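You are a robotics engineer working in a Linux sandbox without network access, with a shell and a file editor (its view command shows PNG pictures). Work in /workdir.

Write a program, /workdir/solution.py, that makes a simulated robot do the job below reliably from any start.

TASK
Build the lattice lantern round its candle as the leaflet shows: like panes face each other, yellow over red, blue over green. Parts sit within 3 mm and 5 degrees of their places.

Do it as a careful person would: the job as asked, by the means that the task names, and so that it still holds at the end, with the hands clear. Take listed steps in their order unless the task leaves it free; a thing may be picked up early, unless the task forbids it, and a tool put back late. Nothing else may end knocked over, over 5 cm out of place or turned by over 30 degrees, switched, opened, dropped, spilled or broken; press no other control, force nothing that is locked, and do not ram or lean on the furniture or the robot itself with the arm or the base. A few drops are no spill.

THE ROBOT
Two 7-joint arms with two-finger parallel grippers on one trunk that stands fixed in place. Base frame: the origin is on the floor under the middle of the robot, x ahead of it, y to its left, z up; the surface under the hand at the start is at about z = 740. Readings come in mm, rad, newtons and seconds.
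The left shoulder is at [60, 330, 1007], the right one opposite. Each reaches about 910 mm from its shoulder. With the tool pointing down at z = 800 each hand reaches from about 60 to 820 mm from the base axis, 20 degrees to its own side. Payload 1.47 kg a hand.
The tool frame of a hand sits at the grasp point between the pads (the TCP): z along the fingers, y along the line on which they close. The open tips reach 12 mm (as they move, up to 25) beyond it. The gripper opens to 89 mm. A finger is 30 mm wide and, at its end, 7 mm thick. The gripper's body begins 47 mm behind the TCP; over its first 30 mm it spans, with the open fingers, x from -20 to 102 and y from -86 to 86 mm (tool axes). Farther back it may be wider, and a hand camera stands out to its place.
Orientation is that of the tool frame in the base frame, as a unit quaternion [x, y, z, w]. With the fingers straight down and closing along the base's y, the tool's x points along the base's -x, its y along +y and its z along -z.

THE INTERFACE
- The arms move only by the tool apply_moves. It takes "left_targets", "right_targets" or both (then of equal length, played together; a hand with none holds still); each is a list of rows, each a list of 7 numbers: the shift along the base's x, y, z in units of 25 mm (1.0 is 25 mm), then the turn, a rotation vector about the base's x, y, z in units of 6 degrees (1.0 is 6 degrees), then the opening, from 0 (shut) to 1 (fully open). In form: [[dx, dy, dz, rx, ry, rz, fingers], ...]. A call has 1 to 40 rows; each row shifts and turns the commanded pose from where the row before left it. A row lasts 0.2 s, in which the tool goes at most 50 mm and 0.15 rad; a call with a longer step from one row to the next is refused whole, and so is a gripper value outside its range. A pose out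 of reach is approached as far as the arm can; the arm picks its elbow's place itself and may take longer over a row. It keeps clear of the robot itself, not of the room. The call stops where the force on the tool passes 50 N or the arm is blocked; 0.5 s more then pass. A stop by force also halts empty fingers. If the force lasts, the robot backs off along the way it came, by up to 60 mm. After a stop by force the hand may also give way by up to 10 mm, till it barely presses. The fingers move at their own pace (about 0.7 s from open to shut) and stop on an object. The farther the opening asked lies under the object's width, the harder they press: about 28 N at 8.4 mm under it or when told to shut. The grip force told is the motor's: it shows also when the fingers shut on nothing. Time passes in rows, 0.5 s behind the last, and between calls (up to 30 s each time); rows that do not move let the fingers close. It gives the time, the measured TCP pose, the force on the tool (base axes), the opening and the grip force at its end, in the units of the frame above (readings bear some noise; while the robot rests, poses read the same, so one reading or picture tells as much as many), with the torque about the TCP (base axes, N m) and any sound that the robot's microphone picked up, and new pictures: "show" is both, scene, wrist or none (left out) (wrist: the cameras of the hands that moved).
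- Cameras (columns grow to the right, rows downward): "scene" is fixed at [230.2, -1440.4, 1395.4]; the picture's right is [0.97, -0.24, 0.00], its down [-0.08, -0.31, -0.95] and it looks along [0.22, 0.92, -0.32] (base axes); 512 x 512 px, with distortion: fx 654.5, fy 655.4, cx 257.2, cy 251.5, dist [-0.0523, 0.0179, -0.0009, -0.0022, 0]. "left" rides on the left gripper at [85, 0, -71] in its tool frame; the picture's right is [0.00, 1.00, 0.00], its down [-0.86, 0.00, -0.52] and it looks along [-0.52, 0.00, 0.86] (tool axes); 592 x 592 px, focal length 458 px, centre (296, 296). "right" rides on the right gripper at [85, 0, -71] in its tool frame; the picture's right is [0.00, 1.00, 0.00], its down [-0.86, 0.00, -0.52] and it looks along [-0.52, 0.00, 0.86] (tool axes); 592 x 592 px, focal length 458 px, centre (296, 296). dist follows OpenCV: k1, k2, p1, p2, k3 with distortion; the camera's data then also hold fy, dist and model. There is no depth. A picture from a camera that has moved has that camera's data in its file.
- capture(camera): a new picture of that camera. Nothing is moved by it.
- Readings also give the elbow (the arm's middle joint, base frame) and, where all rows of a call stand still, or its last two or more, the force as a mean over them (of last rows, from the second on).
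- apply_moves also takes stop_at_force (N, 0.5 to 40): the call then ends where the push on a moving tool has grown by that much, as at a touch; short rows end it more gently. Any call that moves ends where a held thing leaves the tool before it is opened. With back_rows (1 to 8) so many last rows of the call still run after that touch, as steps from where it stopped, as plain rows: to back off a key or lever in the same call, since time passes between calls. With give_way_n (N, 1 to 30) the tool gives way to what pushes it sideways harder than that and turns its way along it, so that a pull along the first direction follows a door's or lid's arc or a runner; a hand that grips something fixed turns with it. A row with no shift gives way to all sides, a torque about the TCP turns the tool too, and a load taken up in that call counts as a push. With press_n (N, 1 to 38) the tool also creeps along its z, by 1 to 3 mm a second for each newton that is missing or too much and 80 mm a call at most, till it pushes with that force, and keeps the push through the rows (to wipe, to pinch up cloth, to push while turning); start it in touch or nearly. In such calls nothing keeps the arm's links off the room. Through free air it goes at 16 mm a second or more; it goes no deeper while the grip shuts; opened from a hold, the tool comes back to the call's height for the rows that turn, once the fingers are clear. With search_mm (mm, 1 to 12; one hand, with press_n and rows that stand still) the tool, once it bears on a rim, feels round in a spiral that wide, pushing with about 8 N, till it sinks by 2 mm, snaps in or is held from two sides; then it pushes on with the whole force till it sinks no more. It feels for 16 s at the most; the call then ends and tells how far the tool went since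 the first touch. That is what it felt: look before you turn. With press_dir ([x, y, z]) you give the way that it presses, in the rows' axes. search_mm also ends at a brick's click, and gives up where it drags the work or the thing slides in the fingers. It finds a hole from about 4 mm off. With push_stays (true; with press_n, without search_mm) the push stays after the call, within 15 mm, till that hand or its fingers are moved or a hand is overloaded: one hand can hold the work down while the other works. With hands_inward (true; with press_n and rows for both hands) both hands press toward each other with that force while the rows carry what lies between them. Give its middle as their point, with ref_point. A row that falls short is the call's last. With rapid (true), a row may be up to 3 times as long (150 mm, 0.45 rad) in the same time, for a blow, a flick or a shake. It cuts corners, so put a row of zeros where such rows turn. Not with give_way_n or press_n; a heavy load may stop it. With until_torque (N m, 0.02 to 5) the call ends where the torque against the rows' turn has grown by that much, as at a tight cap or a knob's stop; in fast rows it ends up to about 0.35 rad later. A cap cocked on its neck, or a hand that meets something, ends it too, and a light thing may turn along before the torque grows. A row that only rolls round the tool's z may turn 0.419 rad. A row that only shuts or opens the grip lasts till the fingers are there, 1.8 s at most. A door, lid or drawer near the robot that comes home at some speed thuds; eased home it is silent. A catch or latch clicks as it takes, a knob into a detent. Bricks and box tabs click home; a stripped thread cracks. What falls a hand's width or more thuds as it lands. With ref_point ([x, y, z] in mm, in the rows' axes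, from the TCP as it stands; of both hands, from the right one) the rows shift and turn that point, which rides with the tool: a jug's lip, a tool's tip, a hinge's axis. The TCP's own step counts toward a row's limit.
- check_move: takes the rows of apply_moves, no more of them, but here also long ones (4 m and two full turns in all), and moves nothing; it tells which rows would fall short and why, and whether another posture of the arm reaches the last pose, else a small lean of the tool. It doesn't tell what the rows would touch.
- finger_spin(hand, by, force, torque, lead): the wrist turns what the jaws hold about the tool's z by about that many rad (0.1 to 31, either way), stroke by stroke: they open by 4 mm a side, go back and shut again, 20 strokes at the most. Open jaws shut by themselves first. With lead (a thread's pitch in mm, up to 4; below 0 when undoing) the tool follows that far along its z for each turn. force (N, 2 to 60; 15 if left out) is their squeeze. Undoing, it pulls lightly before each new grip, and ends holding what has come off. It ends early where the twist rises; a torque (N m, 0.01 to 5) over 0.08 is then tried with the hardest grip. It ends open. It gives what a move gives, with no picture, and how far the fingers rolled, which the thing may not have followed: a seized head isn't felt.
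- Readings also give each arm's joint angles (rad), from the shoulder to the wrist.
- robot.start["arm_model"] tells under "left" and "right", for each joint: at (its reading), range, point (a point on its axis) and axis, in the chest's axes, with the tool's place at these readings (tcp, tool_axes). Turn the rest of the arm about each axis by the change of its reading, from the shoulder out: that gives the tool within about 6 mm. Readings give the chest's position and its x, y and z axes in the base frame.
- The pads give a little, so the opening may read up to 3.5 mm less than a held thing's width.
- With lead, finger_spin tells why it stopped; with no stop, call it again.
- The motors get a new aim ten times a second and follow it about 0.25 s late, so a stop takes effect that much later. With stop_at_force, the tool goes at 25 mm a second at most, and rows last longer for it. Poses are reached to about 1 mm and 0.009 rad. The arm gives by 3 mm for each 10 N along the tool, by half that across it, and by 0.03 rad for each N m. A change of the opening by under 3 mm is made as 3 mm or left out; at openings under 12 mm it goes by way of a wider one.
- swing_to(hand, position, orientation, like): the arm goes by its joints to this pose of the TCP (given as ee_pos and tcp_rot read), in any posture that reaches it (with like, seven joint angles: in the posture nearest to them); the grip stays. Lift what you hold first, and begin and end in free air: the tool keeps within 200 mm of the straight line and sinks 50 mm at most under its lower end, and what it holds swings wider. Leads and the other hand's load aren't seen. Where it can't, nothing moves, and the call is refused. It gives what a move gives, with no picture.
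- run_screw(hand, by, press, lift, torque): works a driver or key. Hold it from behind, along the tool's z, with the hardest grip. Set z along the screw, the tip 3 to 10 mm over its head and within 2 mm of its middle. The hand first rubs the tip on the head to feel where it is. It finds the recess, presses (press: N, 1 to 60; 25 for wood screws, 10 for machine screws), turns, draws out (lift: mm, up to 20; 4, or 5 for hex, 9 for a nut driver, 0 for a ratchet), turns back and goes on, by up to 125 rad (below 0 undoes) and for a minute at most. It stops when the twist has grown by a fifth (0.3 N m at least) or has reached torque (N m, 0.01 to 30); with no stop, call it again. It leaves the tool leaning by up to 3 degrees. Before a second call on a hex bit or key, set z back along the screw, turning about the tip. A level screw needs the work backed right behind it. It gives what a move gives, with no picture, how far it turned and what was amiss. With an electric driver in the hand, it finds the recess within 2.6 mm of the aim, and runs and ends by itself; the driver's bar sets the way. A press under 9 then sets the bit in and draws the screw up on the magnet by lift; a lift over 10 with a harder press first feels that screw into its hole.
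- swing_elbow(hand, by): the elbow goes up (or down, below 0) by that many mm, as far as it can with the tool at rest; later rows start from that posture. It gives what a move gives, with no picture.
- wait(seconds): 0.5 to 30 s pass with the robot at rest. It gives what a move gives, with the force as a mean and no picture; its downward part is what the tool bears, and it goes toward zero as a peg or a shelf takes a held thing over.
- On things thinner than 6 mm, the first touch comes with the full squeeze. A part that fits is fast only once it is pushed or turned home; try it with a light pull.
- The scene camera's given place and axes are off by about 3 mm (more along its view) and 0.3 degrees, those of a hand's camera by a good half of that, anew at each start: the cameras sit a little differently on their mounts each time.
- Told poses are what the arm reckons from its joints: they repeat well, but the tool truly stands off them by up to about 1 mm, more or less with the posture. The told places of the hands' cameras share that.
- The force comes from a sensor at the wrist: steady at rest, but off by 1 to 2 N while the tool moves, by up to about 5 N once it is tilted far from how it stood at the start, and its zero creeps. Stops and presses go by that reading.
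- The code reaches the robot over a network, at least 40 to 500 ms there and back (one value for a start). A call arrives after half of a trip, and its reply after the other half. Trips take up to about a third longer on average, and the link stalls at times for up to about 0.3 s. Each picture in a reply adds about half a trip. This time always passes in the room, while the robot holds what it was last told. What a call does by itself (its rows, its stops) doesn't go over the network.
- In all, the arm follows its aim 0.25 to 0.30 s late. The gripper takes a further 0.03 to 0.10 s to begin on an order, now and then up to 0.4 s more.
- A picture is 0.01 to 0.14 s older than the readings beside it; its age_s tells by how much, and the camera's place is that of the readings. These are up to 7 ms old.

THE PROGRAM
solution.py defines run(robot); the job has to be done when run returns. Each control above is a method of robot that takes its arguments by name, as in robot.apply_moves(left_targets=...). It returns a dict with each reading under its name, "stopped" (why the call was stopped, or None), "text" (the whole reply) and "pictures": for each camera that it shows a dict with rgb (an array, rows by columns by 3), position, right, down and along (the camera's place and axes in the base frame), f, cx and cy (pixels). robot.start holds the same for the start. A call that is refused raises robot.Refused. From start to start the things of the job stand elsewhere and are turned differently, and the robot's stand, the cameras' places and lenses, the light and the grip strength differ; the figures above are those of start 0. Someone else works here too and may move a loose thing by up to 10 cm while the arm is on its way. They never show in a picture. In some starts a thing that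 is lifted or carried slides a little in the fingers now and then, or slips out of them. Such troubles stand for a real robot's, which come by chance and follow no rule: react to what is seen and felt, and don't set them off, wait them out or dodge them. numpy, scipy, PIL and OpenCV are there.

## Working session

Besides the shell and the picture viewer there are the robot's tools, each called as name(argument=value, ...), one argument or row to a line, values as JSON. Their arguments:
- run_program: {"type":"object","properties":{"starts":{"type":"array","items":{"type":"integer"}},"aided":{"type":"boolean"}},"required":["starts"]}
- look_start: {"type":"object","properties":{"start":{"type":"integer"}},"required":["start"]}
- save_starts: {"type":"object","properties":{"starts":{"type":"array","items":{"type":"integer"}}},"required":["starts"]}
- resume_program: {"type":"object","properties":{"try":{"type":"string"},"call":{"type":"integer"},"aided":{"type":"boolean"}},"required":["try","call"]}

Start 0 reads:
clock: 0.0
left_ee_pos: [433.8, 161.7, 990.8]
left_tcp_rot: [0.0, 1.0, 0.0, 0.001]
left_contact_force: [0.0, 0.0, 0.0]
left_torque: [0.0, 0.0, 0.0]
left_opening: 88.8
left_grasp_force: 0.0
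left_joint angles: [0.684, -0.22, -0.241, 2.197, -0.058, 1.157, -2.67]
left_elbow: [57.0, 349.2, 1304.1]
right_ee_pos: [442.1, -137.7, 1049.5]
right_tcp_rot: [0.0, 1.0, 0.0, 0.0]
right_contact_force: [0.0, 0.0, 0.0]
right_torque: [0.0, 0.0, 0.0]
right_opening: 88.8
right_grasp_force: 0.0
right_joint angles: [1.456, -0.29, -0.867, 1.988, -0.225, 1.351, -2.482]
right_elbow: [94.1, -386.0, 1297.1]
chest position: [-0.1, -0.0, 1006.9]
chest axes: [[1.0, 0.0004, 0.0], [-0.0004, 1.0, 0.0], [0.0, 0.0, 1.0]]
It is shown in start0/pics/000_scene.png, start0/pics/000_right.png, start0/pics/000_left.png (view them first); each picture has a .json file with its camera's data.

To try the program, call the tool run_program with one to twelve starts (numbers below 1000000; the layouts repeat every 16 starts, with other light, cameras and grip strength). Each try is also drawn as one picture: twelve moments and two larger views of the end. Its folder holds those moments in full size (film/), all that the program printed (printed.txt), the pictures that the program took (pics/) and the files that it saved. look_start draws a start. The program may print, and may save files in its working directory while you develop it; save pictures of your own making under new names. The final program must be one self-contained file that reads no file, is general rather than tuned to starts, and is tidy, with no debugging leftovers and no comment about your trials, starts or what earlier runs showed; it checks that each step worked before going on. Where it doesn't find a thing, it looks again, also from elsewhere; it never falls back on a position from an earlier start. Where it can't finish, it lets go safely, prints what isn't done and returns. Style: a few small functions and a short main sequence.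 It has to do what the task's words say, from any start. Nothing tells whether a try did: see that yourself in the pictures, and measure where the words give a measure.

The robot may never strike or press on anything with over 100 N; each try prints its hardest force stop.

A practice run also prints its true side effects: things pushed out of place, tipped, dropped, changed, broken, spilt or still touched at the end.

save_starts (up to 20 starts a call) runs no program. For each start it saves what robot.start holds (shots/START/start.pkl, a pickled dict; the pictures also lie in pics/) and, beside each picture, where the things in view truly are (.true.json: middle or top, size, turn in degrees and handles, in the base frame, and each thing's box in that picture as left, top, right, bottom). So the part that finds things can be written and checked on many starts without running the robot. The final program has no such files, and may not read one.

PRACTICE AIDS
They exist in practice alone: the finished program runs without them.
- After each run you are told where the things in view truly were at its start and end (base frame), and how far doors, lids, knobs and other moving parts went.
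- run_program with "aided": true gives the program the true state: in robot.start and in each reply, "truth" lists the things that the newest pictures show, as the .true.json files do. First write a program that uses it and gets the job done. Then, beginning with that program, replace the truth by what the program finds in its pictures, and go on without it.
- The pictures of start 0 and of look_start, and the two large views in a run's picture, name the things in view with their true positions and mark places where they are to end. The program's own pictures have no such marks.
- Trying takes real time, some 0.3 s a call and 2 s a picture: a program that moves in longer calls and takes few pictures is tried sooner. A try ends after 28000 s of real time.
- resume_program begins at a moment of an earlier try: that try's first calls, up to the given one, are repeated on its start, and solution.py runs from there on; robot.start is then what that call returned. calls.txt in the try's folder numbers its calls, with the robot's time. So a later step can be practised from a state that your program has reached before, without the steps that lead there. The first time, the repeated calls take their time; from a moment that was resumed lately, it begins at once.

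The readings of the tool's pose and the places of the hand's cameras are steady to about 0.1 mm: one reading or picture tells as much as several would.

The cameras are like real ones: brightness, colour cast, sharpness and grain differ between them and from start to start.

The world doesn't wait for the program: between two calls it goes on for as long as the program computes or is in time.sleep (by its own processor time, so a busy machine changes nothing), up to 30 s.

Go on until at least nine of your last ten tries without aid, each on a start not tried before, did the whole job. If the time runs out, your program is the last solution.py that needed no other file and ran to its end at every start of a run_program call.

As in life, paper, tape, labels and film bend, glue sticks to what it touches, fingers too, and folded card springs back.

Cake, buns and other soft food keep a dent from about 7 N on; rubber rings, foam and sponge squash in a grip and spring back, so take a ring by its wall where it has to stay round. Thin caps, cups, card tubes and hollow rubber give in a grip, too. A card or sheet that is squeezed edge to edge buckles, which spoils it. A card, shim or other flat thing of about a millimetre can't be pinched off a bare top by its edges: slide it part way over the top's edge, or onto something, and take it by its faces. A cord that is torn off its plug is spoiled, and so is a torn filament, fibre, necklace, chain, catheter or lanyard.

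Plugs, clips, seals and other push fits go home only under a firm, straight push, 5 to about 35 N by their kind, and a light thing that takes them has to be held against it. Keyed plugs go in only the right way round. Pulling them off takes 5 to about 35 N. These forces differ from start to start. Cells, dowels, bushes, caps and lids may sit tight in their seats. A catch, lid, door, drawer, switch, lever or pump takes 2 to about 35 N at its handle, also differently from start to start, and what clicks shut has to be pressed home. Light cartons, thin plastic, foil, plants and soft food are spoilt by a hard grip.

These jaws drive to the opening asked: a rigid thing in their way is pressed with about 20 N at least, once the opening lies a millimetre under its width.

```bash
cd /workdir; ls -laR . | head -50; cat start0/pics/*.json
```

```text
.:
total 16
drwxr-xr-x  4 agent agent 4096 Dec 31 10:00 .
drwxr-xr-x 22 root  root  4096 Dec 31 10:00 ..
drwxr-xr-x  2 agent agent 4096 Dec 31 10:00 pics
drwxr-xr-x  3 agent agent 4096 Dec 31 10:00 start0

./pics:
total 8
drwxr-xr-x 2 agent agent 4096 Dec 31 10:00 .
drwxr-xr-x 4 agent agent 4096 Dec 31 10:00 ..

./start0:
total 12
drwxr-xr-x 3 agent agent 4096 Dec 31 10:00 .
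drwxr-xr-x 4 agent agent 4096 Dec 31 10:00 ..
drwxr-xr-x 2 agent agent 4096 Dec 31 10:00 pics

./start0/pics:
total 1340
drwxr-xr-x 2 agent agent   4096 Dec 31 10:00 .
drwxr-xr-x 3 agent agent   4096 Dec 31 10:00 ..
-rw-r--r-- 1 agent agent    195 Jan  1  1970 000_left.json
-rw-r--r-- 1 agent agent 439930 Jan  1  1970 000_left.png
-rw-r--r-- 1 agent agent    194 Jan  1  1970 000_right.json
-rw-r--r-- 1 agent agent 490056 Jan  1  1970 000_right.png
-rw-r--r-- 1 agent agent    278 Jan  1  1970 000_scene.json
-rw-r--r-- 1 agent agent 415885 Jan  1  1970 000_scene.png
{"position": [348.6, 162.0, 1061.6], "right": [-0.0011, 1.0, -0.0009], "down": [0.8547, 0.0014, 0.5192], "along": [0.5192, -0.0002, -0.8547], "f": 458.2, "cx": 296.0, "cy": 296.0, "age_s": 0.139}{"position": [356.3, -139.1, 1120.7], "right": [-0.0012, 1.0, -0.0012], "down": [0.855, 0.0017, 0.5186], "along": [0.5186, -0.0005, -0.855], "f": 458.2, "cx": 296.0, "cy": 296.0, "age_s": 0.113}{"position": [230.2, -1440.4, 1395.4], "right": [0.9718, -0.2359, 0.0], "down": [-0.0759, -0.3128, -0.9468], "along": [0.2233, 0.9201, -0.3219], "f": 654.5, "cx": 257.2, "cy": 251.5, "fy": 655.4, "dist": [-0.0523, 0.0179, -0.0009, -0.0022, 0], "model": "radial", "age_s": 0.106}
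```

View /workdir/start0/pics/000_scene.png

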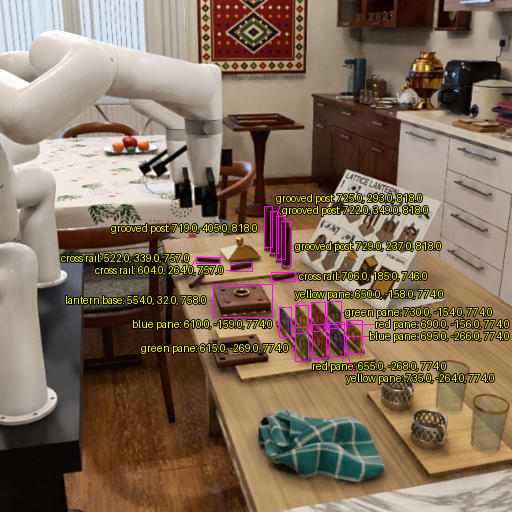

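View /workdir/start0/pics/000_right.png

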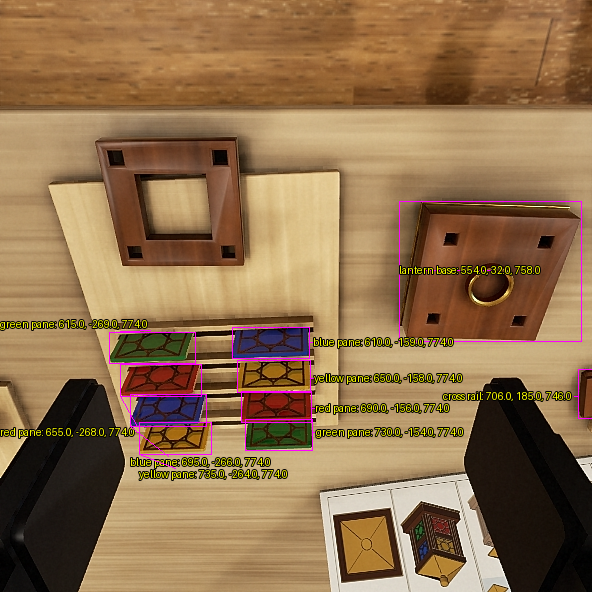

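View /workdir/start0/pics/000_left.png

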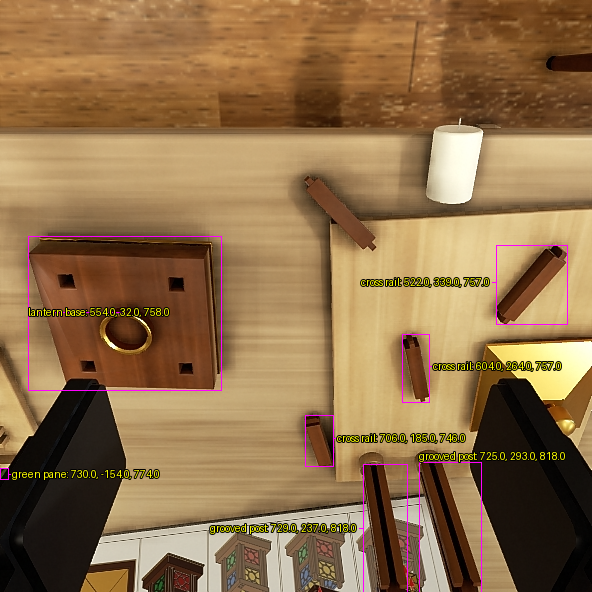

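save_starts(
  starts=[0,1,2,3,4,5,6,7,8,9,10,11,12,13,14,15],
)

```text
shots/0: start.pkl, pics/000_scene.true.json, pics/000_right.true.json, pics/000_left.true.json
shots/1: start.pkl, pics/000_scene.true.json, pics/000_right.true.json, pics/000_left.true.json
shots/2: start.pkl, pics/000_scene.true.json, pics/000_right.true.json, pics/000_left.true.json
shots/3: start.pkl, pics/000_scene.true.json, pics/000_right.true.json, pics/000_left.true.json
shots/4: start.pkl, pics/000_scene.true.json, pics/000_right.true.json, pics/000_left.true.json
shots/5: start.pkl, pics/000_scene.true.json, pics/000_right.true.json, pics/000_left.true.json
shots/6: start.pkl, pics/000_scene.true.json, pics/000_right.true.json, pics/000_left.true.json
shots/7: start.pkl, pics/000_scene.true.json, pics/000_right.true.json, pics/000_left.true.json
shots/8: start.pkl, pics/000_scene.true.json, pics/000_right.true.json, pics/000_left.true.json
shots/9: start.pkl, pics/000_scene.true.json, pics/000_right.true.json, pics/000_left.true.json
shots/10: start.pkl, pics/000_scene.true.json, pics/000_right.true.json, pics/000_left.true.json
shots/11: start.pkl, pics/000_scene.true.json, pics/000_right.true.json, pics/000_left.true.json
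shots/12: start.pkl, pics/000_scene.true.json, pics/000_right.true.json, pics/000_left.true.json
shots/13: start.pkl, pics/000_scene.true.json, pics/000_right.true.json, pics/000_left.true.json
shots/14: start.pkl, pics/000_scene.true.json, pics/000_right.true.json, pics/000_left.true.json
shots/15: start.pkl, pics/000_scene.true.json, pics/000_right.true.json, pics/000_left.true.json
```

```bash
cd /workdir; ls -R shots/0; cat shots/0/pics/000_scene.true.json; echo; cat shots/0/pics/000_left.true.json; python3 -c "
import pickle
d=pickle.load(open('shots/0/start.pkl','rb'))
for k,v in d.items():
    if k!='pictures': print(k,v)
for k,v in d['pictures'].items(): print(k,{a:b for a,b in v.items() if a!='rgb'})
"; nproc; free -g; python3 -V; pip list 2>/dev/null
```

```text
shots/0:
pics
start.pkl

shots/0/pics:
000_left.json
000_left.png
000_left.true.json
000_right.json
000_right.png
000_right.true.json
000_scene.json
000_scene.png
000_scene.true.json
{"time_s": 0.0, "things": [{"name": "lantern base", "centre": [554.0, 32.0, 758.0], "size": [128.0, 128.0, 37.0], "yaw": 178.0, "tilt": 0, "foot_top_z": [740.0, 777.0], "box": [213, 284, 272, 317]}, {"name": "grooved post", "centre": [719.0, 405.0, 818.0], "size": [20.0, 20.0, 137.0], "yaw": -87.0, "tilt": 0, "foot_top_z": [750.0, 887.0], "box": [264, 206, 272, 247]}, {"name": "grooved post", "centre": [722.0, 349.0, 818.0], "size": [20.0, 20.0, 137.0], "yaw": -87.0, "tilt": 0, "foot_top_z": [750.0, 887.0], "box": [270, 211, 278, 253]}, {"name": "grooved post", "centre": [725.0, 293.0, 818.0], "size": [20.0, 20.0, 137.0], "yaw": -87.0, "tilt": 0, "foot_top_z": [750.0, 887.0], "box": [276, 216, 285, 259]}, {"name": "grooved post", "centre": [729.0, 237.0, 818.0], "size": [20.0, 20.0, 137.0], "yaw": -87.0, "tilt": 0, "foot_top_z":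 [750.0, 887.0], "box": [281, 221, 291, 266]}, {"name": "red pane", "centre": [655.0, -268.0, 774.0], "size": [69.0, 4.0, 48.0], "yaw": -87.0, "tilt": 0, "foot_top_z": [750.0, 798.0], "box": [312, 324, 326, 358]}, {"name": "yellow pane", "centre": [650.0, -158.0, 774.0], "size": [69.0, 4.0, 48.0], "yaw": -87.0, "tilt": 0, "foot_top_z": [750.0, 798.0], "box": [295, 305, 308, 333]}, {"name": "cross rail", "centre": [706.0, 185.0, 746.0], "size": [69.0, 12.0, 14.0], "yaw": -166.0, "tilt": 90, "foot_top_z": [740.0, 752.0], "box": [271, 272, 295, 281]}, {"name": "green pane", "centre": [730.0, -154.0, 774.0], "size": [69.0, 4.0, 48.0], "yaw": -87.0, "tilt": 0, "foot_top_z": [750.0, 798.0], "box": [327, 301, 341, 328]}, {"name": "blue pane", "centre": [695.0, -266.0, 774.0], "size": [69.0, 4.0, 48.0], "yaw": -87.0, "tilt": 0, "foot_top_z": [750.0, 798.0], "box": [329, 322, 344, 356]}, {"name": "cross rail", "centre": [522.0, 339.0, 757.0], "size": [69.0, 12.0, 14.0], "yaw": -26.0, "tilt": 0, "foot_top_z": [750.0, 764.0], "box": [196, 257, 220, 263]}, {"name": "red pane", "centre": [690.0, -156.0, 774.0], "size": [69.0, 4.0, 48.0], "yaw": -87.0, "tilt": 0, "foot_top_z": [750.0, 798.0], "box": [311, 302, 325, 331]}, {"name": "yellow pane", "centre": [735.0, -264.0, 774.0], "size": [69.0, 4.0, 48.0], "yaw": -87.0, "tilt": 0, "foot_top_z": [750.0, 798.0], "box": [346, 320, 362, 353]}, {"name": "cross rail", "centre": [604.0, 264.0, 757.0], "size": [69.0, 12.0, 14.0], "yaw": -164.0, "tilt": 0, "foot_top_z": [750.0, 764.0], "box": [230, 262, 252, 271]}, {"name": "green pane", "centre": [615.0, -269.0, 774.0], "size": [69.0, 4.0, 48.0], "yaw": -87.0, "tilt": 0, "foot_top_z": [750.0, 798.0], "box": [295, 327, 308, 361]}, {"name": "blue pane", "centre": [610.0, -159.0, 774.0], "size":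 [69.0, 4.0, 48.0], "yaw": -87.0, "tilt": 0, "foot_top_z": [750.0, 798.0], "box": [279, 307, 291, 337]}]}
{"time_s": 0.0, "things": [{"name": "lantern base", "centre": [554.0, 32.0, 758.0], "size": [128.0, 128.0, 37.0], "yaw": 178.0, "tilt": 0, "foot_top_z": [740.0, 777.0], "box": [28, 236, 221, 390]}, {"name": "grooved post", "centre": [719.0, 405.0, 818.0], "size": [20.0, 20.0, 137.0], "yaw": -87.0, "tilt": 0, "foot_top_z": [750.0, 887.0]}, {"name": "grooved post", "centre": [722.0, 349.0, 818.0], "size": [20.0, 20.0, 137.0], "yaw": -87.0, "tilt": 0, "foot_top_z": [750.0, 887.0]}, {"name": "grooved post", "centre": [725.0, 293.0, 818.0], "size": [20.0, 20.0, 137.0], "yaw": -87.0, "tilt": 0, "foot_top_z": [750.0, 887.0], "box": [419, 462, 481, 592]}, {"name": "grooved post", "centre": [729.0, 237.0, 818.0], "size": [20.0, 20.0, 137.0], "yaw": -87.0, "tilt": 0, "foot_top_z": [750.0, 887.0], "box": [363, 464, 407, 592]}, {"name": "red pane", "centre": [655.0, -268.0, 774.0], "size": [69.0, 4.0, 48.0], "yaw": -87.0, "tilt": 0, "foot_top_z": [750.0, 798.0]}, {"name": "yellow pane", "centre": [650.0, -158.0, 774.0], "size": [69.0, 4.0, 48.0], "yaw": -87.0, "tilt": 0, "foot_top_z": [750.0, 798.0]}, {"name": "cross rail", "centre": [706.0, 185.0, 746.0], "size": [69.0, 12.0, 14.0], "yaw": -166.0, "tilt": 90, "foot_top_z": [740.0, 752.0], "box": [305, 415, 333, 466]}, {"name": "green pane", "centre": [730.0, -154.0, 774.0], "size": [69.0, 4.0, 48.0], "yaw": -87.0, "tilt": 0, "foot_top_z": [750.0, 798.0], "box": [0, 468, 8, 479]}, {"name": "blue pane", "centre": [695.0, -266.0, 774.0], "size": [69.0, 4.0, 48.0], "yaw": -87.0, "tilt": 0, "foot_top_z": [750.0, 798.0]}, {"name": "cross rail", "centre": [522.0, 339.0, 757.0], "size": [69.0, 12.0, 14.0], "yaw": -26.0, "tilt": 0, "foot_top_z":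 [750.0, 764.0], "box": [496, 245, 567, 324]}, {"name": "red pane", "centre": [690.0, -156.0, 774.0], "size": [69.0, 4.0, 48.0], "yaw": -87.0, "tilt": 0, "foot_top_z": [750.0, 798.0]}, {"name": "yellow pane", "centre": [735.0, -264.0, 774.0], "size": [69.0, 4.0, 48.0], "yaw": -87.0, "tilt": 0, "foot_top_z": [750.0, 798.0]}, {"name": "cross rail", "centre": [604.0, 264.0, 757.0], "size": [69.0, 12.0, 14.0], "yaw": -164.0, "tilt": 0, "foot_top_z": [750.0, 764.0], "box": [402, 334, 429, 402]}, {"name": "green pane", "centre": [615.0, -269.0, 774.0], "size": [69.0, 4.0, 48.0], "yaw": -87.0, "tilt": 0, "foot_top_z": [750.0, 798.0]}, {"name": "blue pane", "centre": [610.0, -159.0, 774.0], "size": [69.0, 4.0, 48.0], "yaw": -87.0, "tilt": 0, "foot_top_z": [750.0, 798.0]}]}stopped None
text clock: 0.0
left_ee_pos: [433.8, 161.7, 990.8]
left_tcp_rot: [0.0, 1.0, 0.0, 0.001]
left_contact_force: [0.0, 0.0, 0.0]
left_torque: [0.0, 0.0, 0.0]
left_opening: 88.8
left_grasp_force: 0.0
left_joint angles: [0.684, -0.22, -0.241, 2.197, -0.058, 1.157, -2.67]
left_elbow: [57.0, 349.2, 1304.1]
right_ee_pos: [442.1, -137.7, 1049.5]
right_tcp_rot: [0.0, 1.0, 0.0, 0.0]
right_contact_force: [0.0, 0.0, 0.0]
right_torque: [0.0, 0.0, 0.0]
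right_opening: 88.8
right_grasp_force: 0.0
right_joint angles: [1.456, -0.29, -0.867, 1.988, -0.225, 1.351, -2.482]
right_elbow: [94.1, -386.0, 1297.1]
chest position: [-0.1, -0.0, 1006.9]
chest axes: [[1.0, 0.0004, 0.0], [-0.0004, 1.0, 0.0], [0.0, 0.0, 1.0]]
clock 0.0
left_ee_pos [433.8, 161.7, 990.8]
left_tcp_rot [0.0, 1.0, 0.0, 0.001]
left_contact_force [0.0, 0.0, 0.0]
left_torque [0.0, 0.0, 0.0]
left_opening 88.8
left_grasp_force 0.0
left_joint angles [0.684, -0.22, -0.241, 2.197, -0.058, 1.157, -2.67]
left_elbow [57.0, 349.2, 1304.1]
right_ee_pos [442.1, -137.7, 1049.5]
right_tcp_rot [0.0, 1.0, 0.0, 0.0]
right_contact_force [0.0, 0.0, 0.0]
right_torque [0.0, 0.0, 0.0]
right_opening 88.8
right_grasp_force 0.0
right_joint angles [1.456, -0.29, -0.867, 1.988, -0.225, 1.351, -2.482]
right_elbow [94.1, -386.0, 1297.1]
chest position [-0.1, -0.0, 1006.9]
chest axes [[1.0, 0.0004, 0.0], [-0.0004, 1.0, 0.0], [0.0, 0.0, 1.0]]
arm_model {'left': {'at': [0.68382, -0.22044, -0.24086, 2.19807, -0.05777, 1.1575, -2.67], 'range': [[-3.05433, 3.05433], [-2.02458, 2.05949], [-3.05433, 3.05433], [-0.05236, 3.15905], [-3.05433, 3.05433], [-1.65806, 3.10669], [-3.05433, 3.05433]], 'point': [[60.0, 330.0, 0.0], [60.0, 330.0, 0.0], [10.3, 370.5, 285.9], [56.8, 348.7, 297.1], [366.0, 196.1, 230.7], [366.0, 196.1, 230.7], [433.8, 161.6, 133.7]], 'axis': [[0.0, 0.0, -1.0], [0.6317, 0.7752, 0.0], [0.1695, -0.1381, -0.9758], [0.4331, 0.8998, -0.0521], [-0.8162, 0.4161, 0.4008], [0.4544, 0.8908, 0.0007], [-0.001, -0.0003, 1.0]], 'slides': [False, False, False, False, False, False, False], 'tcp': [434.0, 161.6, -16.1], 'tool_axes': [[-1.0, 0.0001, -0.001], [0.0001, 1.0, 0.0003], [0.001, 0.0003, -1.0]]}, 'right': {'at': [1.4556, -0.29007, -0.86778, 1.98741, -0.22602, 1.35001, -2.48256], 'range':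 [[-3.05433, 3.05433], [-2.02458, 2.05949], [-3.05433, 3.05433], [-0.05236, 3.15905], [-3.05433, 3.05433], [-1.65806, 3.10669], [-3.05433, 3.05433]], 'point': [[60.0, -330.0, 0.0], [60.0, -330.0, 0.0], [50.4, -413.3, 280.8], [93.9, -385.5, 290.5], [381.8, -184.4, 289.3], [381.8, -184.4, 289.3], [441.9, -137.9, 192.3]], 'axis': [[0.0, 0.0, 1.0], [-0.9934, 0.1149, 0.0], [-0.0329, -0.2841, 0.9582], [-0.5583, 0.8004, 0.2182], [0.7714, 0.5977, -0.2186], [-0.6126, 0.7904, -0.0004], [0.0005, -0.0001, -1.0]], 'slides': [False, False, False, False, False, False, False], 'tcp': [442.0, -137.9, 42.5], 'tool_axes': [[-1.0, -0.0003, -0.0005], [-0.0003, 1.0, -0.0001], [0.0005, -0.0001, -1.0]]}}
scene {'position': array([  230.2, -1440.4,  1395.4]), 'right': array([ 0.9718, -0.2359,  0.    ]), 'down': array([-0.0759, -0.3128, -0.9468]), 'along': array([ 0.2233,  0.9201, -0.3219]), 'f': 654.5, 'cx': 257.2, 'cy': 251.5, 'fy': 655.4, 'dist': array([-0.0523,  0.0179, -0.0009, -0.0022,  0.    ]), 'model': 'radial', 'age_s': 0.106}
right {'position': array([ 356.3, -139.1, 1120.7]), 'right': array([-0.0012,  1.    , -0.0012]), 'down': array([0.855 , 0.0017, 0.5186]), 'along': array([ 5.186e-01, -5.000e-04, -8.550e-01]), 'f': 458.2, 'cx': 296.0, 'cy': 296.0, 'age_s': 0.113}
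left {'position': array([ 348.6,  162. , 1061.6]), 'right': array([-1.1e-03,  1.0e+00, -9.0e-04]), 'down': array([0.8547, 0.0014, 0.5192]), 'along': array([ 5.192e-01, -2.000e-04, -8.547e-01]), 'f': 458.2, 'cx': 296.0, 'cy': 296.0, 'age_s': 0.139}
2
               total        used        free      shared  buff/cache   available
Mem:               3           0           3           0           0           3
Swap:              0           0           0
Python 3.13.15
```

```bash
cd /workdir; python3 -c "
import numpy,scipy,cv2,PIL;print(numpy.__version__,scipy.__version__,cv2.__version__,PIL.__version__)
import json,glob
for s in range(16):
    T={}
    for f in glob.glob(f'shots/{s}/pics/*.true.json'):
        j=json.load(open(f))
        for t in j['things']:
            T[(t['name'],tuple(t['centre']))]=t
    print('---',s, [k for k in j if k!='things'])
    for k in sorted(T):
        t=T[k];print('  ',t['name'],t['centre'],t['size'],t['yaw'],t['tilt'],t['foot_top_z'],{a:b for a,b in t.items() if a not in ('name','centre','size','yaw','tilt','foot_top_z','box')} or '')
" > all_truth.txt; head -80 all_truth.txt; which gcc g++; python3 -c "import matplotlib"; python3 -c "import torch"; python3 -c "import numba"
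python3 -c "
from PIL import Image
for g in range(4):
    im=Image.new('RGB',(592*3,592*4))
    for i in range(4):
        for j,c in enumerate(['scene','right','left']):
            im.paste(Image.open(f'shots/{g*4+i}/pics/000_{c}.png'),(j*592,i*592))
    im.save(f'pics/m{g}.jpg',quality=90)
"
```

```text
2.3.5 1.16.1 4.12.0 12.3.0
--- 0 ['time_s']
   blue pane [610.0, -159.0, 774.0] [69.0, 4.0, 48.0] -87.0 0 [750.0, 798.0] 
   blue pane [695.0, -266.0, 774.0] [69.0, 4.0, 48.0] -87.0 0 [750.0, 798.0] 
   cross rail [522.0, 339.0, 757.0] [69.0, 12.0, 14.0] -26.0 0 [750.0, 764.0] 
   cross rail [604.0, 264.0, 757.0] [69.0, 12.0, 14.0] -164.0 0 [750.0, 764.0] 
   cross rail [706.0, 185.0, 746.0] [69.0, 12.0, 14.0] -166.0 90 [740.0, 752.0] 
   green pane [615.0, -269.0, 774.0] [69.0, 4.0, 48.0] -87.0 0 [750.0, 798.0] 
   green pane [730.0, -154.0, 774.0] [69.0, 4.0, 48.0] -87.0 0 [750.0, 798.0] 
   grooved post [719.0, 405.0, 818.0] [20.0, 20.0, 137.0] -87.0 0 [750.0, 887.0] 
   grooved post [722.0, 349.0, 818.0] [20.0, 20.0, 137.0] -87.0 0 [750.0, 887.0] 
   grooved post [725.0, 293.0, 818.0] [20.0, 20.0, 137.0] -87.0 0 [750.0, 887.0] 
   grooved post [729.0, 237.0, 818.0] [20.0, 20.0, 137.0] -87.0 0 [750.0, 887.0] 
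   lantern base [554.0, 32.0, 758.0] [128.0, 128.0, 37.0] 178.0 0 [740.0, 777.0] 
   red pane [655.0, -268.0, 774.0] [69.0, 4.0, 48.0] -87.0 0 [750.0, 798.0] 
   red pane [690.0, -156.0, 774.0] [69.0, 4.0, 48.0] -87.0 0 [750.0, 798.0] 
   yellow pane [650.0, -158.0, 774.0] [69.0, 4.0, 48.0] -87.0 0 [750.0, 798.0] 
   yellow pane [735.0, -264.0, 774.0] [69.0, 4.0, 48.0] -87.0 0 [750.0, 798.0] 
--- 1 ['time_s']
   blue pane [521.0, -106.0, 774.0] [69.0, 4.0, 48.0] -86.0 0 [750.0, 798.0] 
   blue pane [608.0, -210.0, 774.0] [69.0, 4.0, 48.0] -86.0 0 [750.0, 798.0] 
   cross rail [354.0, 525.0, 757.0] [69.0, 12.0, 14.0] 124.0 0 [750.0, 764.0] 
   cross rail [439.0, 384.0, 757.0] [69.0, 12.0, 14.0] 19.0 0 [750.0, 764.0] 
   cross rail [667.0, 355.0, 746.0] [69.0, 12.0, 14.0] -89.0 90 [740.0, 752.0] 
   green pane [528.0, -215.0, 774.0] [69.0, 4.0, 48.0] -86.0 0 [750.0, 798.0] 
   green pane [641.0, -98.0, 774.0] [69.0, 4.0, 48.0] -86.0 0 [750.0, 798.0] 
   grooved post [609.0, 503.0, 818.0] [20.0, 20.0, 137.0] -89.0 0 [750.0, 887.0] 
   grooved post [610.0, 447.0, 818.0] [20.0, 20.0, 137.0] -89.0 0 [750.0, 887.0] 
   grooved post [611.0, 391.0, 818.0] [20.0, 20.0, 137.0] -89.0 0 [750.0, 887.0] 
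   grooved post [612.0, 335.0, 818.0] [20.0, 20.0, 137.0] -89.0 0 [750.0, 887.0] 
   lantern base [613.0, 154.0, 758.0] [128.0, 128.0, 37.0] -47.0 0 [740.0, 777.0] 
   red pane [568.0, -213.0, 774.0] [69.0, 4.0, 48.0] -86.0 0 [750.0, 798.0] 
   red pane [601.0, -100.0, 774.0] [69.0, 4.0, 48.0] -86.0 0 [750.0, 798.0] 
   yellow pane [561.0, -103.0, 774.0] [69.0, 4.0, 48.0] -86.0 0 [750.0, 798.0] 
   yellow pane [648.0, -207.0, 774.0] [69.0, 4.0, 48.0] -86.0 0 [750.0, 798.0] 
--- 2 ['time_s']
   blue pane [604.0, -216.0, 774.0] [69.0, 4.0, 48.0] -88.0 0 [750.0, 798.0] 
   blue pane [688.0, -323.0, 774.0] [69.0, 4.0, 48.0] -88.0 0 [750.0, 798.0] 
   cross rail [460.0, 384.0, 754.0] [69.0, 12.0, 14.0] 22.0 14 [739.0, 770.0] 
   cross rail [554.0, 149.0, 754.0] [69.0, 12.0, 14.0] -30.0 20 [739.0, 768.0] 
   cross rail [648.0, 200.0, 757.0] [69.0, 12.0, 14.0] 84.0 0 [750.0, 764.0] 
   green pane [608.0, -326.0, 774.0] [69.0, 4.0, 48.0] -88.0 0 [750.0, 798.0] 
   green pane [724.0, -212.0, 774.0] [69.0, 4.0, 48.0] -88.0 0 [750.0, 798.0] 
   grooved post [728.0, 195.0, 818.0] [20.0, 20.0, 137.0] -90.0 0 [750.0, 887.0] 
   grooved post [728.0, 251.0, 818.0] [20.0, 20.0, 137.0] -90.0 0 [750.0, 887.0] 
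   grooved post [728.0, 307.0, 818.0] [20.0, 20.0, 137.0] -90.0 0 [750.0, 887.0] 
   grooved post [729.0, 363.0, 818.0] [20.0, 20.0, 137.0] -90.0 0 [750.0, 887.0] 
   lantern base [631.0, -22.0, 758.0] [128.0, 128.0, 37.0] -5.0 0 [740.0, 777.0] 
   red pane [648.0, -325.0, 774.0] [69.0, 4.0, 48.0] -88.0 0 [750.0, 798.0] 
   red pane [684.0, -213.0, 774.0] [69.0, 4.0, 48.0] -88.0 0 [750.0, 798.0] 
   yellow pane [644.0, -215.0, 774.0] [69.0, 4.0, 48.0] -88.0 0 [750.0, 798.0] 
   yellow pane [728.0, -322.0, 774.0] [69.0, 4.0, 48.0] -88.0 0 [750.0, 798.0] 
--- 3 ['time_s']
   blue pane [636.0, -275.0, 774.0] [69.0, 4.0, 48.0] -100.0 0 [750.0, 798.0] 
   blue pane [696.0, -397.0, 774.0] [69.0, 4.0, 48.0] -100.0 0 [750.0, 798.0] 
   cross rail [456.0, 152.0, 755.0] [69.0, 12.0, 14.0] -12.0 15 [739.0, 771.0] 
   cross rail [542.0, 167.0, 757.0] [69.0, 12.0, 14.0] 149.0 0 [750.0, 764.0] 
   cross rail [637.0, 125.0, 746.0] [69.0, 12.0, 14.0] -179.0 90 [740.0, 752.0] 
   green pane [617.0, -384.0, 774.0] [69.0, 4.0, 48.0] -100.0 0 [750.0, 798.0] 
   green pane [754.0, -296.0, 774.0] [69.0, 4.0, 48.0] -100.0 0 [750.0, 798.0] 
   grooved post [722.0, 181.0, 818.0] [20.0, 20.0, 137.0] -90.0 0 [750.0, 887.0] 
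   grooved post [722.0, 237.0, 818.0] [20.0, 20.0, 137.0] -90.0 0 [750.0, 887.0] 
   grooved post [722.0, 293.0, 818.0] [20.0, 20.0, 137.0] -90.0 0 [750.0, 887.0] 
   grooved post [722.0, 349.0, 818.0] [20.0, 20.0, 137.0] -90.0 0 [750.0, 887.0] 
   lantern base [645.0, -8.0, 758.0] [128.0, 128.0, 37.0] -149.0 0 [740.0, 777.0] 
   red pane [657.0, -391.0, 774.0] [69.0, 4.0, 48.0] -100.0 0 [750.0, 798.0] 
   red pane [715.0, -289.0, 774.0] [69.0, 4.0, 48.0] -100.0 0 [750.0, 798.0] 
   yellow pane [675.0, -282.0, 774.0] [69.0, 4.0, 48.0] -100.0 0 [750.0, 798.0] 
   yellow pane [735.0, -404.0, 774.0] [69.0, 4.0, 48.0] -100.0 0 [750.0, 798.0] 
--- 4 ['time_s']
   blue pane [524.0, -48.0, 774.0] [69.0, 4.0, 48.0] -90.0 0 [750.0, 798.0] 
   blue pane [604.0, -158.0, 774.0] [69.0, 4.0, 48.0] -90.0 0 [750.0, 798.0] 
   cross rail [387.0, 476.0, 757.0] [69.0, 12.0, 14.0] -16.0 0 [750.0, 764.0] 
   cross rail [409.0, 543.0, 757.0] [69.0, 12.0, 14.0] 173.0 0 [750.0, 764.0] 
   cross rail [422.0, 424.0, 757.0] [69.0, 12.0, 14.0] 43.0 0 [750.0, 764.0] 
   green pane [524.0, -158.0, 774.0] [69.0, 4.0, 48.0] -90.0 0 [750.0, 798.0] 
   green pane [644.0, -48.0, 774.0] [69.0, 4.0, 48.0] -90.0 0 [750.0, 798.0] 
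   grooved post [628.0, 547.0, 818.0] [20.0, 20.0, 137.0] -84.0 0 [750.0, 887.0] 
   grooved post [633.0, 491.0, 818.0] [20.0, 20.0, 137.0] -84.0 0 [750.0, 887.0] 
   grooved post [639.0, 435.0, 818.0] [20.0, 20.0, 137.0] -84.0 0 [750.0, 887.0] which: no gcc in (/usr/local/sbin:/usr/local/bin:/usr/sbin:/usr/bin:/sbin:/bin)
which: no g++ in (/usr/local/sbin:/usr/local/bin:/usr/sbin:/usr/bin:/sbin:/bin)
Traceback (most recent call last):
  File "<string>", line 1, in <module>
    import matplotlib
ModuleNotFoundError: No module named 'matplotlib'
Traceback (most recent call last):
  File "<string>", line 1, in <module>
    import torch
ModuleNotFoundError: No module named 'torch'
Traceback (most recent call last):
  File "<string>", line 1, in <module>
    import numba
ModuleNotFoundError: No module named 'numba'
```

View /workdir/pics/m0.jpg

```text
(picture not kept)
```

View /workdir/pics/m1.jpg

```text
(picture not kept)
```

View /workdir/pics/m2.jpg

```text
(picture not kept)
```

View /workdir/pics/m3.jpg

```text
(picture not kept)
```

```bash
cd /workdir; grep -E "^---|base|rail" all_truth.txt | sed 's/\[69.0, 12.0, 14.0\]//; s/\[128.0, 128.0, 37.0\]//; s/\.0//g'; grep -vE "^---|base|rail|pane|post" all_truth.txt; awk '{print $1,$2,$6,$7,$8}' all_truth.txt | sort | uniq -c | grep -v -- ---
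```

```text
--- 0 ['time_s']
   cross rail [522, 339, 757]  -26 0 [750, 764] 
   cross rail [604, 264, 757]  -164 0 [750, 764] 
   cross rail [706, 185, 746]  -166 90 [740, 752] 
   lantern base [554, 32, 758]  178 0 [740, 777] 
--- 1 ['time_s']
   cross rail [354, 525, 757]  124 0 [750, 764] 
   cross rail [439, 384, 757]  19 0 [750, 764] 
   cross rail [667, 355, 746]  -89 90 [740, 752] 
   lantern base [613, 154, 758]  -47 0 [740, 777] 
--- 2 ['time_s']
   cross rail [460, 384, 754]  22 14 [739, 770] 
   cross rail [554, 149, 754]  -30 20 [739, 768] 
   cross rail [648, 200, 757]  84 0 [750, 764] 
   lantern base [631, -22, 758]  -5 0 [740, 777] 
--- 3 ['time_s']
   cross rail [456, 152, 755]  -12 15 [739, 771] 
   cross rail [542, 167, 757]  149 0 [750, 764] 
   cross rail [637, 125, 746]  -179 90 [740, 752] 
   lantern base [645, -8, 758]  -149 0 [740, 777] 
--- 4 ['time_s']
   cross rail [387, 476, 757]  -16 0 [750, 764] 
   cross rail [409, 543, 757]  173 0 [750, 764] 
   cross rail [422, 424, 757]  43 0 [750, 764] 
   lantern base [494, 140, 758]  -144 0 [740, 777] 
--- 5 ['time_s']
   cross rail [351, 260, 747]  103 0 [740, 754] 
   cross rail [385, 121, 746]  -10 90 [740, 752] 
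   cross rail [522, 151, 757]  169 0 [750, 764] 
   lantern base [513, -13, 758]  156 0 [740, 777] 
--- 6 ['time_s']
   cross rail [435, 270, 757]  -90 0 [750, 764] 
   cross rail [449, 155, 757]  -54 0 [750, 764] 
   cross rail [488, 347, 747]  171 0 [740, 754] 
   lantern base [613, -39, 758]  -116 0 [740, 777] 
--- 7 ['time_s']
   cross rail [416, 313, 757]  -47 0 [750, 764] 
   cross rail [468, 250, 757]  -177 0 [750, 764] 
   cross rail [498, 166, 757]  59 0 [750, 764] 
   lantern base [614, -29, 758]  48 0 [740, 777] 
--- 8 ['time_s']
   cross rail [508, 346, 757]  -173 0 [750, 764] 
   cross rail [601, 245, 757]  -63 0 [750, 764] 
   cross rail [678, 303, 757]  1 0 [750, 764] 
   lantern base [585, 66, 758]  -105 0 [740, 777] 
--- 9 ['time_s']
   cross rail [510, 456, 746]  0 90 [740, 752] 
   cross rail [540, 268, 757]  82 0 [750, 764] 
   cross rail [751, 456, 746]  -44 90 [740, 752] 
   lantern base [714, 40, 758]  71 0 [740, 777] 
--- 10 ['time_s']
   cross rail [451, 402, 746]  76 90 [740, 752] 
   cross rail [523, 287, 757]  -105 0 [750, 764] 
   cross rail [542, 149, 757]  88 0 [750, 764] 
   lantern base [684, -9, 758]  70 0 [740, 777] 
--- 11 ['time_s']
   cross rail [460, 314, 747]  -80 0 [740, 754] 
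   cross rail [500, 185, 746]  -1 90 [740, 752] 
   cross rail [594, 219, 757]  -91 0 [750, 764] 
   lantern base [611, 30, 758]  -29 0 [740, 777] 
--- 12 ['time_s']
   cross rail [410, 441, 757]  135 0 [750, 764] 
   cross rail [436, 370, 757]  -50 0 [750, 764] 
   cross rail [590, 279, 746]  166 90 [740, 752] 
   lantern base [494, 103, 758]  -10 0 [740, 777] 
--- 13 ['time_s']
   cross rail [383, 323, 757]  -77 0 [750, 764] 
   cross rail [391, 171, 757]  -72 0 [750, 764] 
   cross rail [465, 154, 757]  147 0 [750, 764] 
   lantern base [468, -24, 758]  34 0 [740, 777] 
--- 14 ['time_s']
   cross rail [370, 263, 757]  86 0 [750, 764] 
   cross rail [423, 330, 757]  -118 0 [750, 764] 
   cross rail [531, 469, 747]  179 180 [740, 754] 
   lantern base [483, 26, 758]  -58 0 [740, 777] 
--- 15 ['time_s']
   cross rail [482, 335, 757]  -118 0 [750, 764] 
   cross rail [490, 240, 757]  67 0 [750, 764] 
   cross rail [576, 301, 757]  3 0 [750, 764] 
   lantern base [583, 12, 758]  26 0 [740, 777] 
2.3.5 1.16.1 4.12.0 12.3.0
      1 2.3.5 1.16.1   
     32 blue pane [69.0, 4.0, 48.0]
     48 cross rail [69.0, 12.0, 14.0]
     32 green pane [69.0, 4.0, 48.0]
     64 grooved post [20.0, 20.0, 137.0]
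     16 lantern base [128.0, 128.0, 37.0]
     32 red pane [69.0, 4.0, 48.0]
     32 yellow pane [69.0, 4.0, 48.0]
```

look_start(
  start=4,
)

```text
clock: 0.0
left_ee_pos: [428.9, 316.0, 1027.5]
left_tcp_rot: [0.0, 1.0, 0.0, 0.0]
left_contact_force: [0.0, 0.0, 0.0]
left_torque: [0.0, 0.0, 0.0]
left_opening: 88.8
left_grasp_force: 0.0
left_joint angles: [1.127, -0.627, -0.848, 2.208, -0.463, 1.4, -2.672]
left_elbow: [34.1, 476.9, 1265.0]
right_ee_pos: [388.7, -44.0, 1092.2]
right_tcp_rot: [-0.001, 1.0, 0.0, 0.0]
right_contact_force: [0.0, 0.0, 0.0]
right_torque: [0.0, 0.0, 0.0]
right_opening: 88.8
right_grasp_force: 0.1
right_joint angles: [0.637, -0.143, 0.072, 1.838, 0.01, 1.447, -2.436]
right_elbow: [66.1, -321.0, 1304.0]
chest position: [-0.1, 0.1, 1007.1]
chest axes: [[1.0, 0.0004, 0.0], [-0.0004, 1.0, 0.0], [0.0, 0.0, 1.0]]
pictures: runs/002_start4/pics/000_scene.png, runs/002_start4/pics/000_right.png, runs/002_start4/pics/000_left.png
```

save_starts(
  starts=[16,17,18,19,20,21,22,23,24,25,26,27,28,29,30,31,32,48,1000,1004],
)

```text
shots/16: start.pkl, pics/000_scene.true.json, pics/000_right.true.json, pics/000_left.true.json
shots/17: start.pkl, pics/000_scene.true.json, pics/000_right.true.json, pics/000_left.true.json
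shots/18: start.pkl, pics/000_scene.true.json, pics/000_right.true.json, pics/000_left.true.json
shots/19: start.pkl, pics/000_scene.true.json, pics/000_right.true.json, pics/000_left.true.json
shots/20: start.pkl, pics/000_scene.true.json, pics/000_right.true.json, pics/000_left.true.json
shots/21: start.pkl, pics/000_scene.true.json, pics/000_right.true.json, pics/000_left.true.json
shots/22: start.pkl, pics/000_scene.true.json, pics/000_right.true.json, pics/000_left.true.json
shots/23: start.pkl, pics/000_scene.true.json, pics/000_right.true.json, pics/000_left.true.json
shots/24: start.pkl, pics/000_scene.true.json, pics/000_right.true.json, pics/000_left.true.json
shots/25: start.pkl, pics/000_scene.true.json, pics/000_right.true.json, pics/000_left.true.json
shots/26: start.pkl, pics/000_scene.true.json, pics/000_right.true.json, pics/000_left.true.json
shots/27: start.pkl, pics/000_scene.true.json, pics/000_right.true.json, pics/000_left.true.json
shots/28: start.pkl, pics/000_scene.true.json, pics/000_right.true.json, pics/000_left.true.json
shots/29: start.pkl, pics/000_scene.true.json, pics/000_right.true.json, pics/000_left.true.json
shots/30: start.pkl, pics/000_scene.true.json, pics/000_right.true.json, pics/000_left.true.json
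shots/31: start.pkl, pics/000_scene.true.json, pics/000_right.true.json, pics/000_left.true.json
shots/32: start.pkl, pics/000_scene.true.json, pics/000_right.true.json, pics/000_left.true.json
shots/48: start.pkl, pics/000_scene.true.json, pics/000_right.true.json, pics/000_left.true.json
shots/1000: start.pkl, pics/000_scene.true.json, pics/000_right.true.json, pics/000_left.true.json
shots/1004: start.pkl, pics/000_scene.true.json, pics/000_right.true.json, pics/000_left.true.json
```

```bash
cd /workdir; python3 -c "
import json,glob,pickle
for s in [0,16,32,48,1,17,4,20,8,1000,12,1004]:
    j=json.load(open(f'shots/{s}/pics/000_scene.true.json'))
    d=pickle.load(open(f'shots/{s}/start.pkl','rb'))
    print(s,[(t['centre'],t['yaw']) for t in j['things'] if t['name'] in('lantern base','cross rail')], d['left_ee_pos'],d['right_ee_pos'],[ (p['f'],p['cx'],p.get('dist')) for k,p in d['pictures'].items() if k!='scene'])
"
```

```text
0 [([554.0, 32.0, 758.0], 178.0), ([706.0, 185.0, 746.0], -166.0), ([522.0, 339.0, 757.0], -26.0), ([604.0, 264.0, 757.0], -164.0)] [433.8, 161.7, 990.8] [442.1, -137.7, 1049.5] [(458.2, 296.0, None), (458.2, 296.0, None)]
16 [([554.0, 32.0, 758.0], 178.0), ([706.0, 185.0, 746.0], -166.0), ([522.0, 339.0, 757.0], -26.0), ([604.0, 264.0, 757.0], -164.0)] [435.6, 158.3, 1057.1] [444.7, -674.0, 1037.9] [(458.2, 296.0, None), (458.2, 296.0, None)]
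32 [([554.0, 32.0, 758.0], 178.0), ([706.0, 185.0, 746.0], -166.0), ([522.0, 339.0, 757.0], -26.0), ([604.0, 264.0, 757.0], -164.0)] [418.5, 197.7, 1060.1] [445.1, -674.0, 1037.6] [(458.2, 296.0, None), (458.2, 296.0, None)]
48 [([554.0, 32.0, 758.0], 178.0), ([706.0, 185.0, 746.0], -166.0), ([522.0, 339.0, 757.0], -26.0), ([604.0, 264.0, 757.0], -164.0)] [418.3, 197.6, 1048.8] [444.9, -674.1, 1037.6] [(458.2, 296.0, None), (458.2, 296.0, None)]
1 [([613.0, 154.0, 758.0], -47.0), ([354.0, 525.0, 757.0], 124.0), ([667.0, 355.0, 746.0], -89.0), ([439.0, 384.0, 757.0], 19.0)] [374.4, 272.0, 1082.4] [455.1, -84.9, 1051.9] [(458.2, 296.0, None), (458.2, 296.0, None)]
17 [([613.0, 154.0, 758.0], -47.0), ([354.0, 525.0, 757.0], 124.0), ([667.0, 355.0, 746.0], -89.0), ([439.0, 384.0, 757.0], 19.0)] [398.5, 235.1, 1095.0] [447.2, -118.7, 1011.9] [(458.2, 296.0, None), (458.2, 296.0, None)]
4 [([494.0, 140.0, 758.0], -144.0), ([409.0, 543.0, 757.0], 173.0), ([422.0, 424.0, 757.0], 43.0), ([387.0, 476.0, 757.0], -16.0)] [428.9, 316.0, 1027.5] [388.7, -44.0, 1092.2] [(458.2, 296.0, None), (458.2, 296.0, None)]
20 [([494.0, 140.0, 758.0], -144.0), ([409.0, 543.0, 757.0], 173.0), ([422.0, 424.0, 757.0], 43.0), ([387.0, 476.0, 757.0], -16.0)] [283.8, 662.1, 1078.9] [489.6, -79.1, 1028.5] [(458.2, 296.0, None), (458.2, 296.0, None)]
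8 [([585.0, 66.0, 758.0], -105.0), ([678.0, 303.0, 757.0], 1.0), ([601.0, 245.0, 757.0], -63.0), ([508.0, 346.0, 757.0], -173.0)] [423.2, 187.4, 1047.5] [450.1, -668.2, 1008.4] [(458.2, 296.0, None), (458.2, 296.0, None)]
1000 [([585.0, 66.0, 758.0], -105.0), ([678.0, 303.0, 757.0], 1.0), ([601.0, 245.0, 757.0], -63.0), ([508.0, 346.0, 757.0], -173.0)] [399.4, 233.2, 1082.9] [449.9, -668.3, 1046.4] [(458.2, 296.0, None), (458.2, 296.0, None)]
12 [([494.0, 103.0, 758.0], -10.0), ([436.0, 370.0, 757.0], -50.0), ([590.0, 279.0, 746.0], 166.0), ([410.0, 441.0, 757.0], 135.0)] [437.9, 302.4, 1035.1] [377.7, -104.2, 1082.0] [(458.2, 296.0, None), (458.2, 296.0, None)]
1004 [([494.0, 103.0, 758.0], -10.0), ([436.0, 370.0, 757.0], -50.0), ([590.0, 279.0, 746.0], 166.0), ([410.0, 441.0, 757.0], 135.0)] [455.5, 354.4, 1024.5] [385.7, -69.7, 1091.1] [(458.2, 296.0, None), (458.2, 296.0, None)]
```

View /workdir/runs/002_start4/pics/000_scene.png

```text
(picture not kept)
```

```bash
mkdir -p /workdir/dev; cd /workdir; cat > dev/xlib.py <<'E'
import numpy as np, pickle, time
from scipy.spatial.transform import Rotation as Rot
def Rz(a): return Rot.from_euler('z',a,degrees=True).as_matrix()
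def down(yaw,pitch=0):
    return Rz(yaw)@Rot.from_euler('y',-pitch,degrees=True).as_matrix()@np.diag([-1.,1,-1])
class Arm:
    def __init__(s,robot,side):
        s.r=robot;s.side=side;s.open=1.0;s.upd(robot.start);s.yaw=0;s.pitch=0;s.log=[]
    def upd(s,d):
        s.d=d;s.p=np.array(d[s.side+'_ee_pos']);s.R=Rot.from_quat(d[s.side+'_tcp_rot']).as_matrix()
    def call(s,rows,**k):
        t=time.time()
        d=s.r.apply_moves(**{s.side+'_targets':[list(map(float,r)) for r in rows]},**k);s.upd(d)
        print(s.side,'n',len(rows),'p',s.p,'F',d[s.side+'_contact_force'],'op',d[s.side+'_opening'],d[s.side+'_grasp_force'],'q',d[s.side+'_joint angles'],d['stopped'],'clk',d['clock'],'rt %.1f'%(time.time()-t))
        return d
    def go(s,p,yaw=None,pitch=None,op=None,step=40,**k):
        yaw=s.yaw if yaw is None else yaw; pitch=s.pitch if pitch is None else pitch
        if op is not None: s.open=op/89
        p=np.array(p,float)
        n=int(max(np.linalg.norm(p-s.p)/step,np.hypot(yaw-s.yaw,pitch-s.pitch)/7.5))+1
        rows=[];R=s.R
        for i in range(1,n+1):
            R2=down(s.yaw+(yaw-s.yaw)*i/n,s.pitch+(pitch-s.pitch)*i/n)
            rows.append([*((p-s.p)/n/25),*(Rot.from_matrix(R2@R.T).as_rotvec(degrees=True)/6),s.open]);R=R2
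        s.yaw=yaw;s.pitch=pitch
        for i in range(0,n,40): d=s.call(rows[i:i+40],**k)
        print('   err',np.round(s.p-p,2),np.round(Rot.from_matrix(s.R@R.T).as_rotvec(degrees=True),2))
        return d
    def view(s,target,dist,yaw,pitch=0):
        R=down(yaw,pitch)
        a=np.array([-.33,0,.94])
        s.go(np.array(target)-R@(np.array([85,0,-71])+dist*a),yaw,pitch)
        return s.cap()
    def cap(s,cam=None):
        t=time.time()
        d=s.r.capture(camera=cam or s.side);s.log.append(d);print('cap rt %.1f'%(time.time()-t), d['clock']);return d
E
cat dev/xlib.py > solution.py; cat >> solution.py <<'E'
def run(robot):
    L=Arm(robot,'left');R=Arm(robot,'right')
    print([m for m in dir(robot) if not m.startswith('_')])
    print(robot.start.get('truth'))
    R.go([420,-300,1000])
    d=L.view([880,160,860],260,0,25); print(d['text']); print(d.get('truth'))
    L.view([880,0,860],260,0,25)
    d=L.view([554,32,770],190,0,0); print(d.get('truth'))
    L.view([554,32,770],190,90,0)
    L.view([554,32,770],190,180,0)
    L.view([554,32,770],190,270,0)
    L.go([600,200,950],30)
    L.view([729,237,880],140,0,0)
    L.view([729,237,880],140,0,-20)
    L.view([729,237,880],140,45,0)
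    L.go([600,200,950],0)
    L.view([725,293,820],220,10,35)
    d=L.view([604,264,757],140,20,0); print(d.get('truth'))
    L.view([604,264,757],140,105,0)
    L.go([540,300,900],60)
    d=L.view([522,339,757],140,64,0); print(d.get('truth'))
    L.view([522,339,757],140,154,0)
    d=L.view([430,270,757],160,90,0); print(d.get('truth'))
    L.view([430,270,757],160,20,0)
    L.go([540,350,900],20)
    d=L.view([630,390,770],200,20,0); print(d.get('truth'))
    L.go([400,400,1000],30)
    d=R.view([610,-159,780],160,0,0); print(d.get('truth'))
    R.view([650,-159,780],160,-90,0)
    d=R.view([480,-245,760],200,0,0); print(d.get('truth'))
    R.view([480,-245,760],200,-90,0)
    R.go([480,-200,900],0)
    for o in (60,40,20,0):
        R.go(R.p,op=o);R.call([[0,0,0,0,0,0,R.open]]*3);R.cap()
    R.cap('scene')
    for i in range(5):
        d=R.call([[0.2/25,0,0,0,0,0,R.open]])
    print(d['text'])
    for i in range(3):
        R.call([[0,0,0,0,0,0,R.open]])
    print(robot.check_move(right_targets=[[20,0,0,0,0,0,0]])['text'])
    pickle.dump(L.log+R.log,open('log.pkl','wb'))
E
```

```text
(no output)
```

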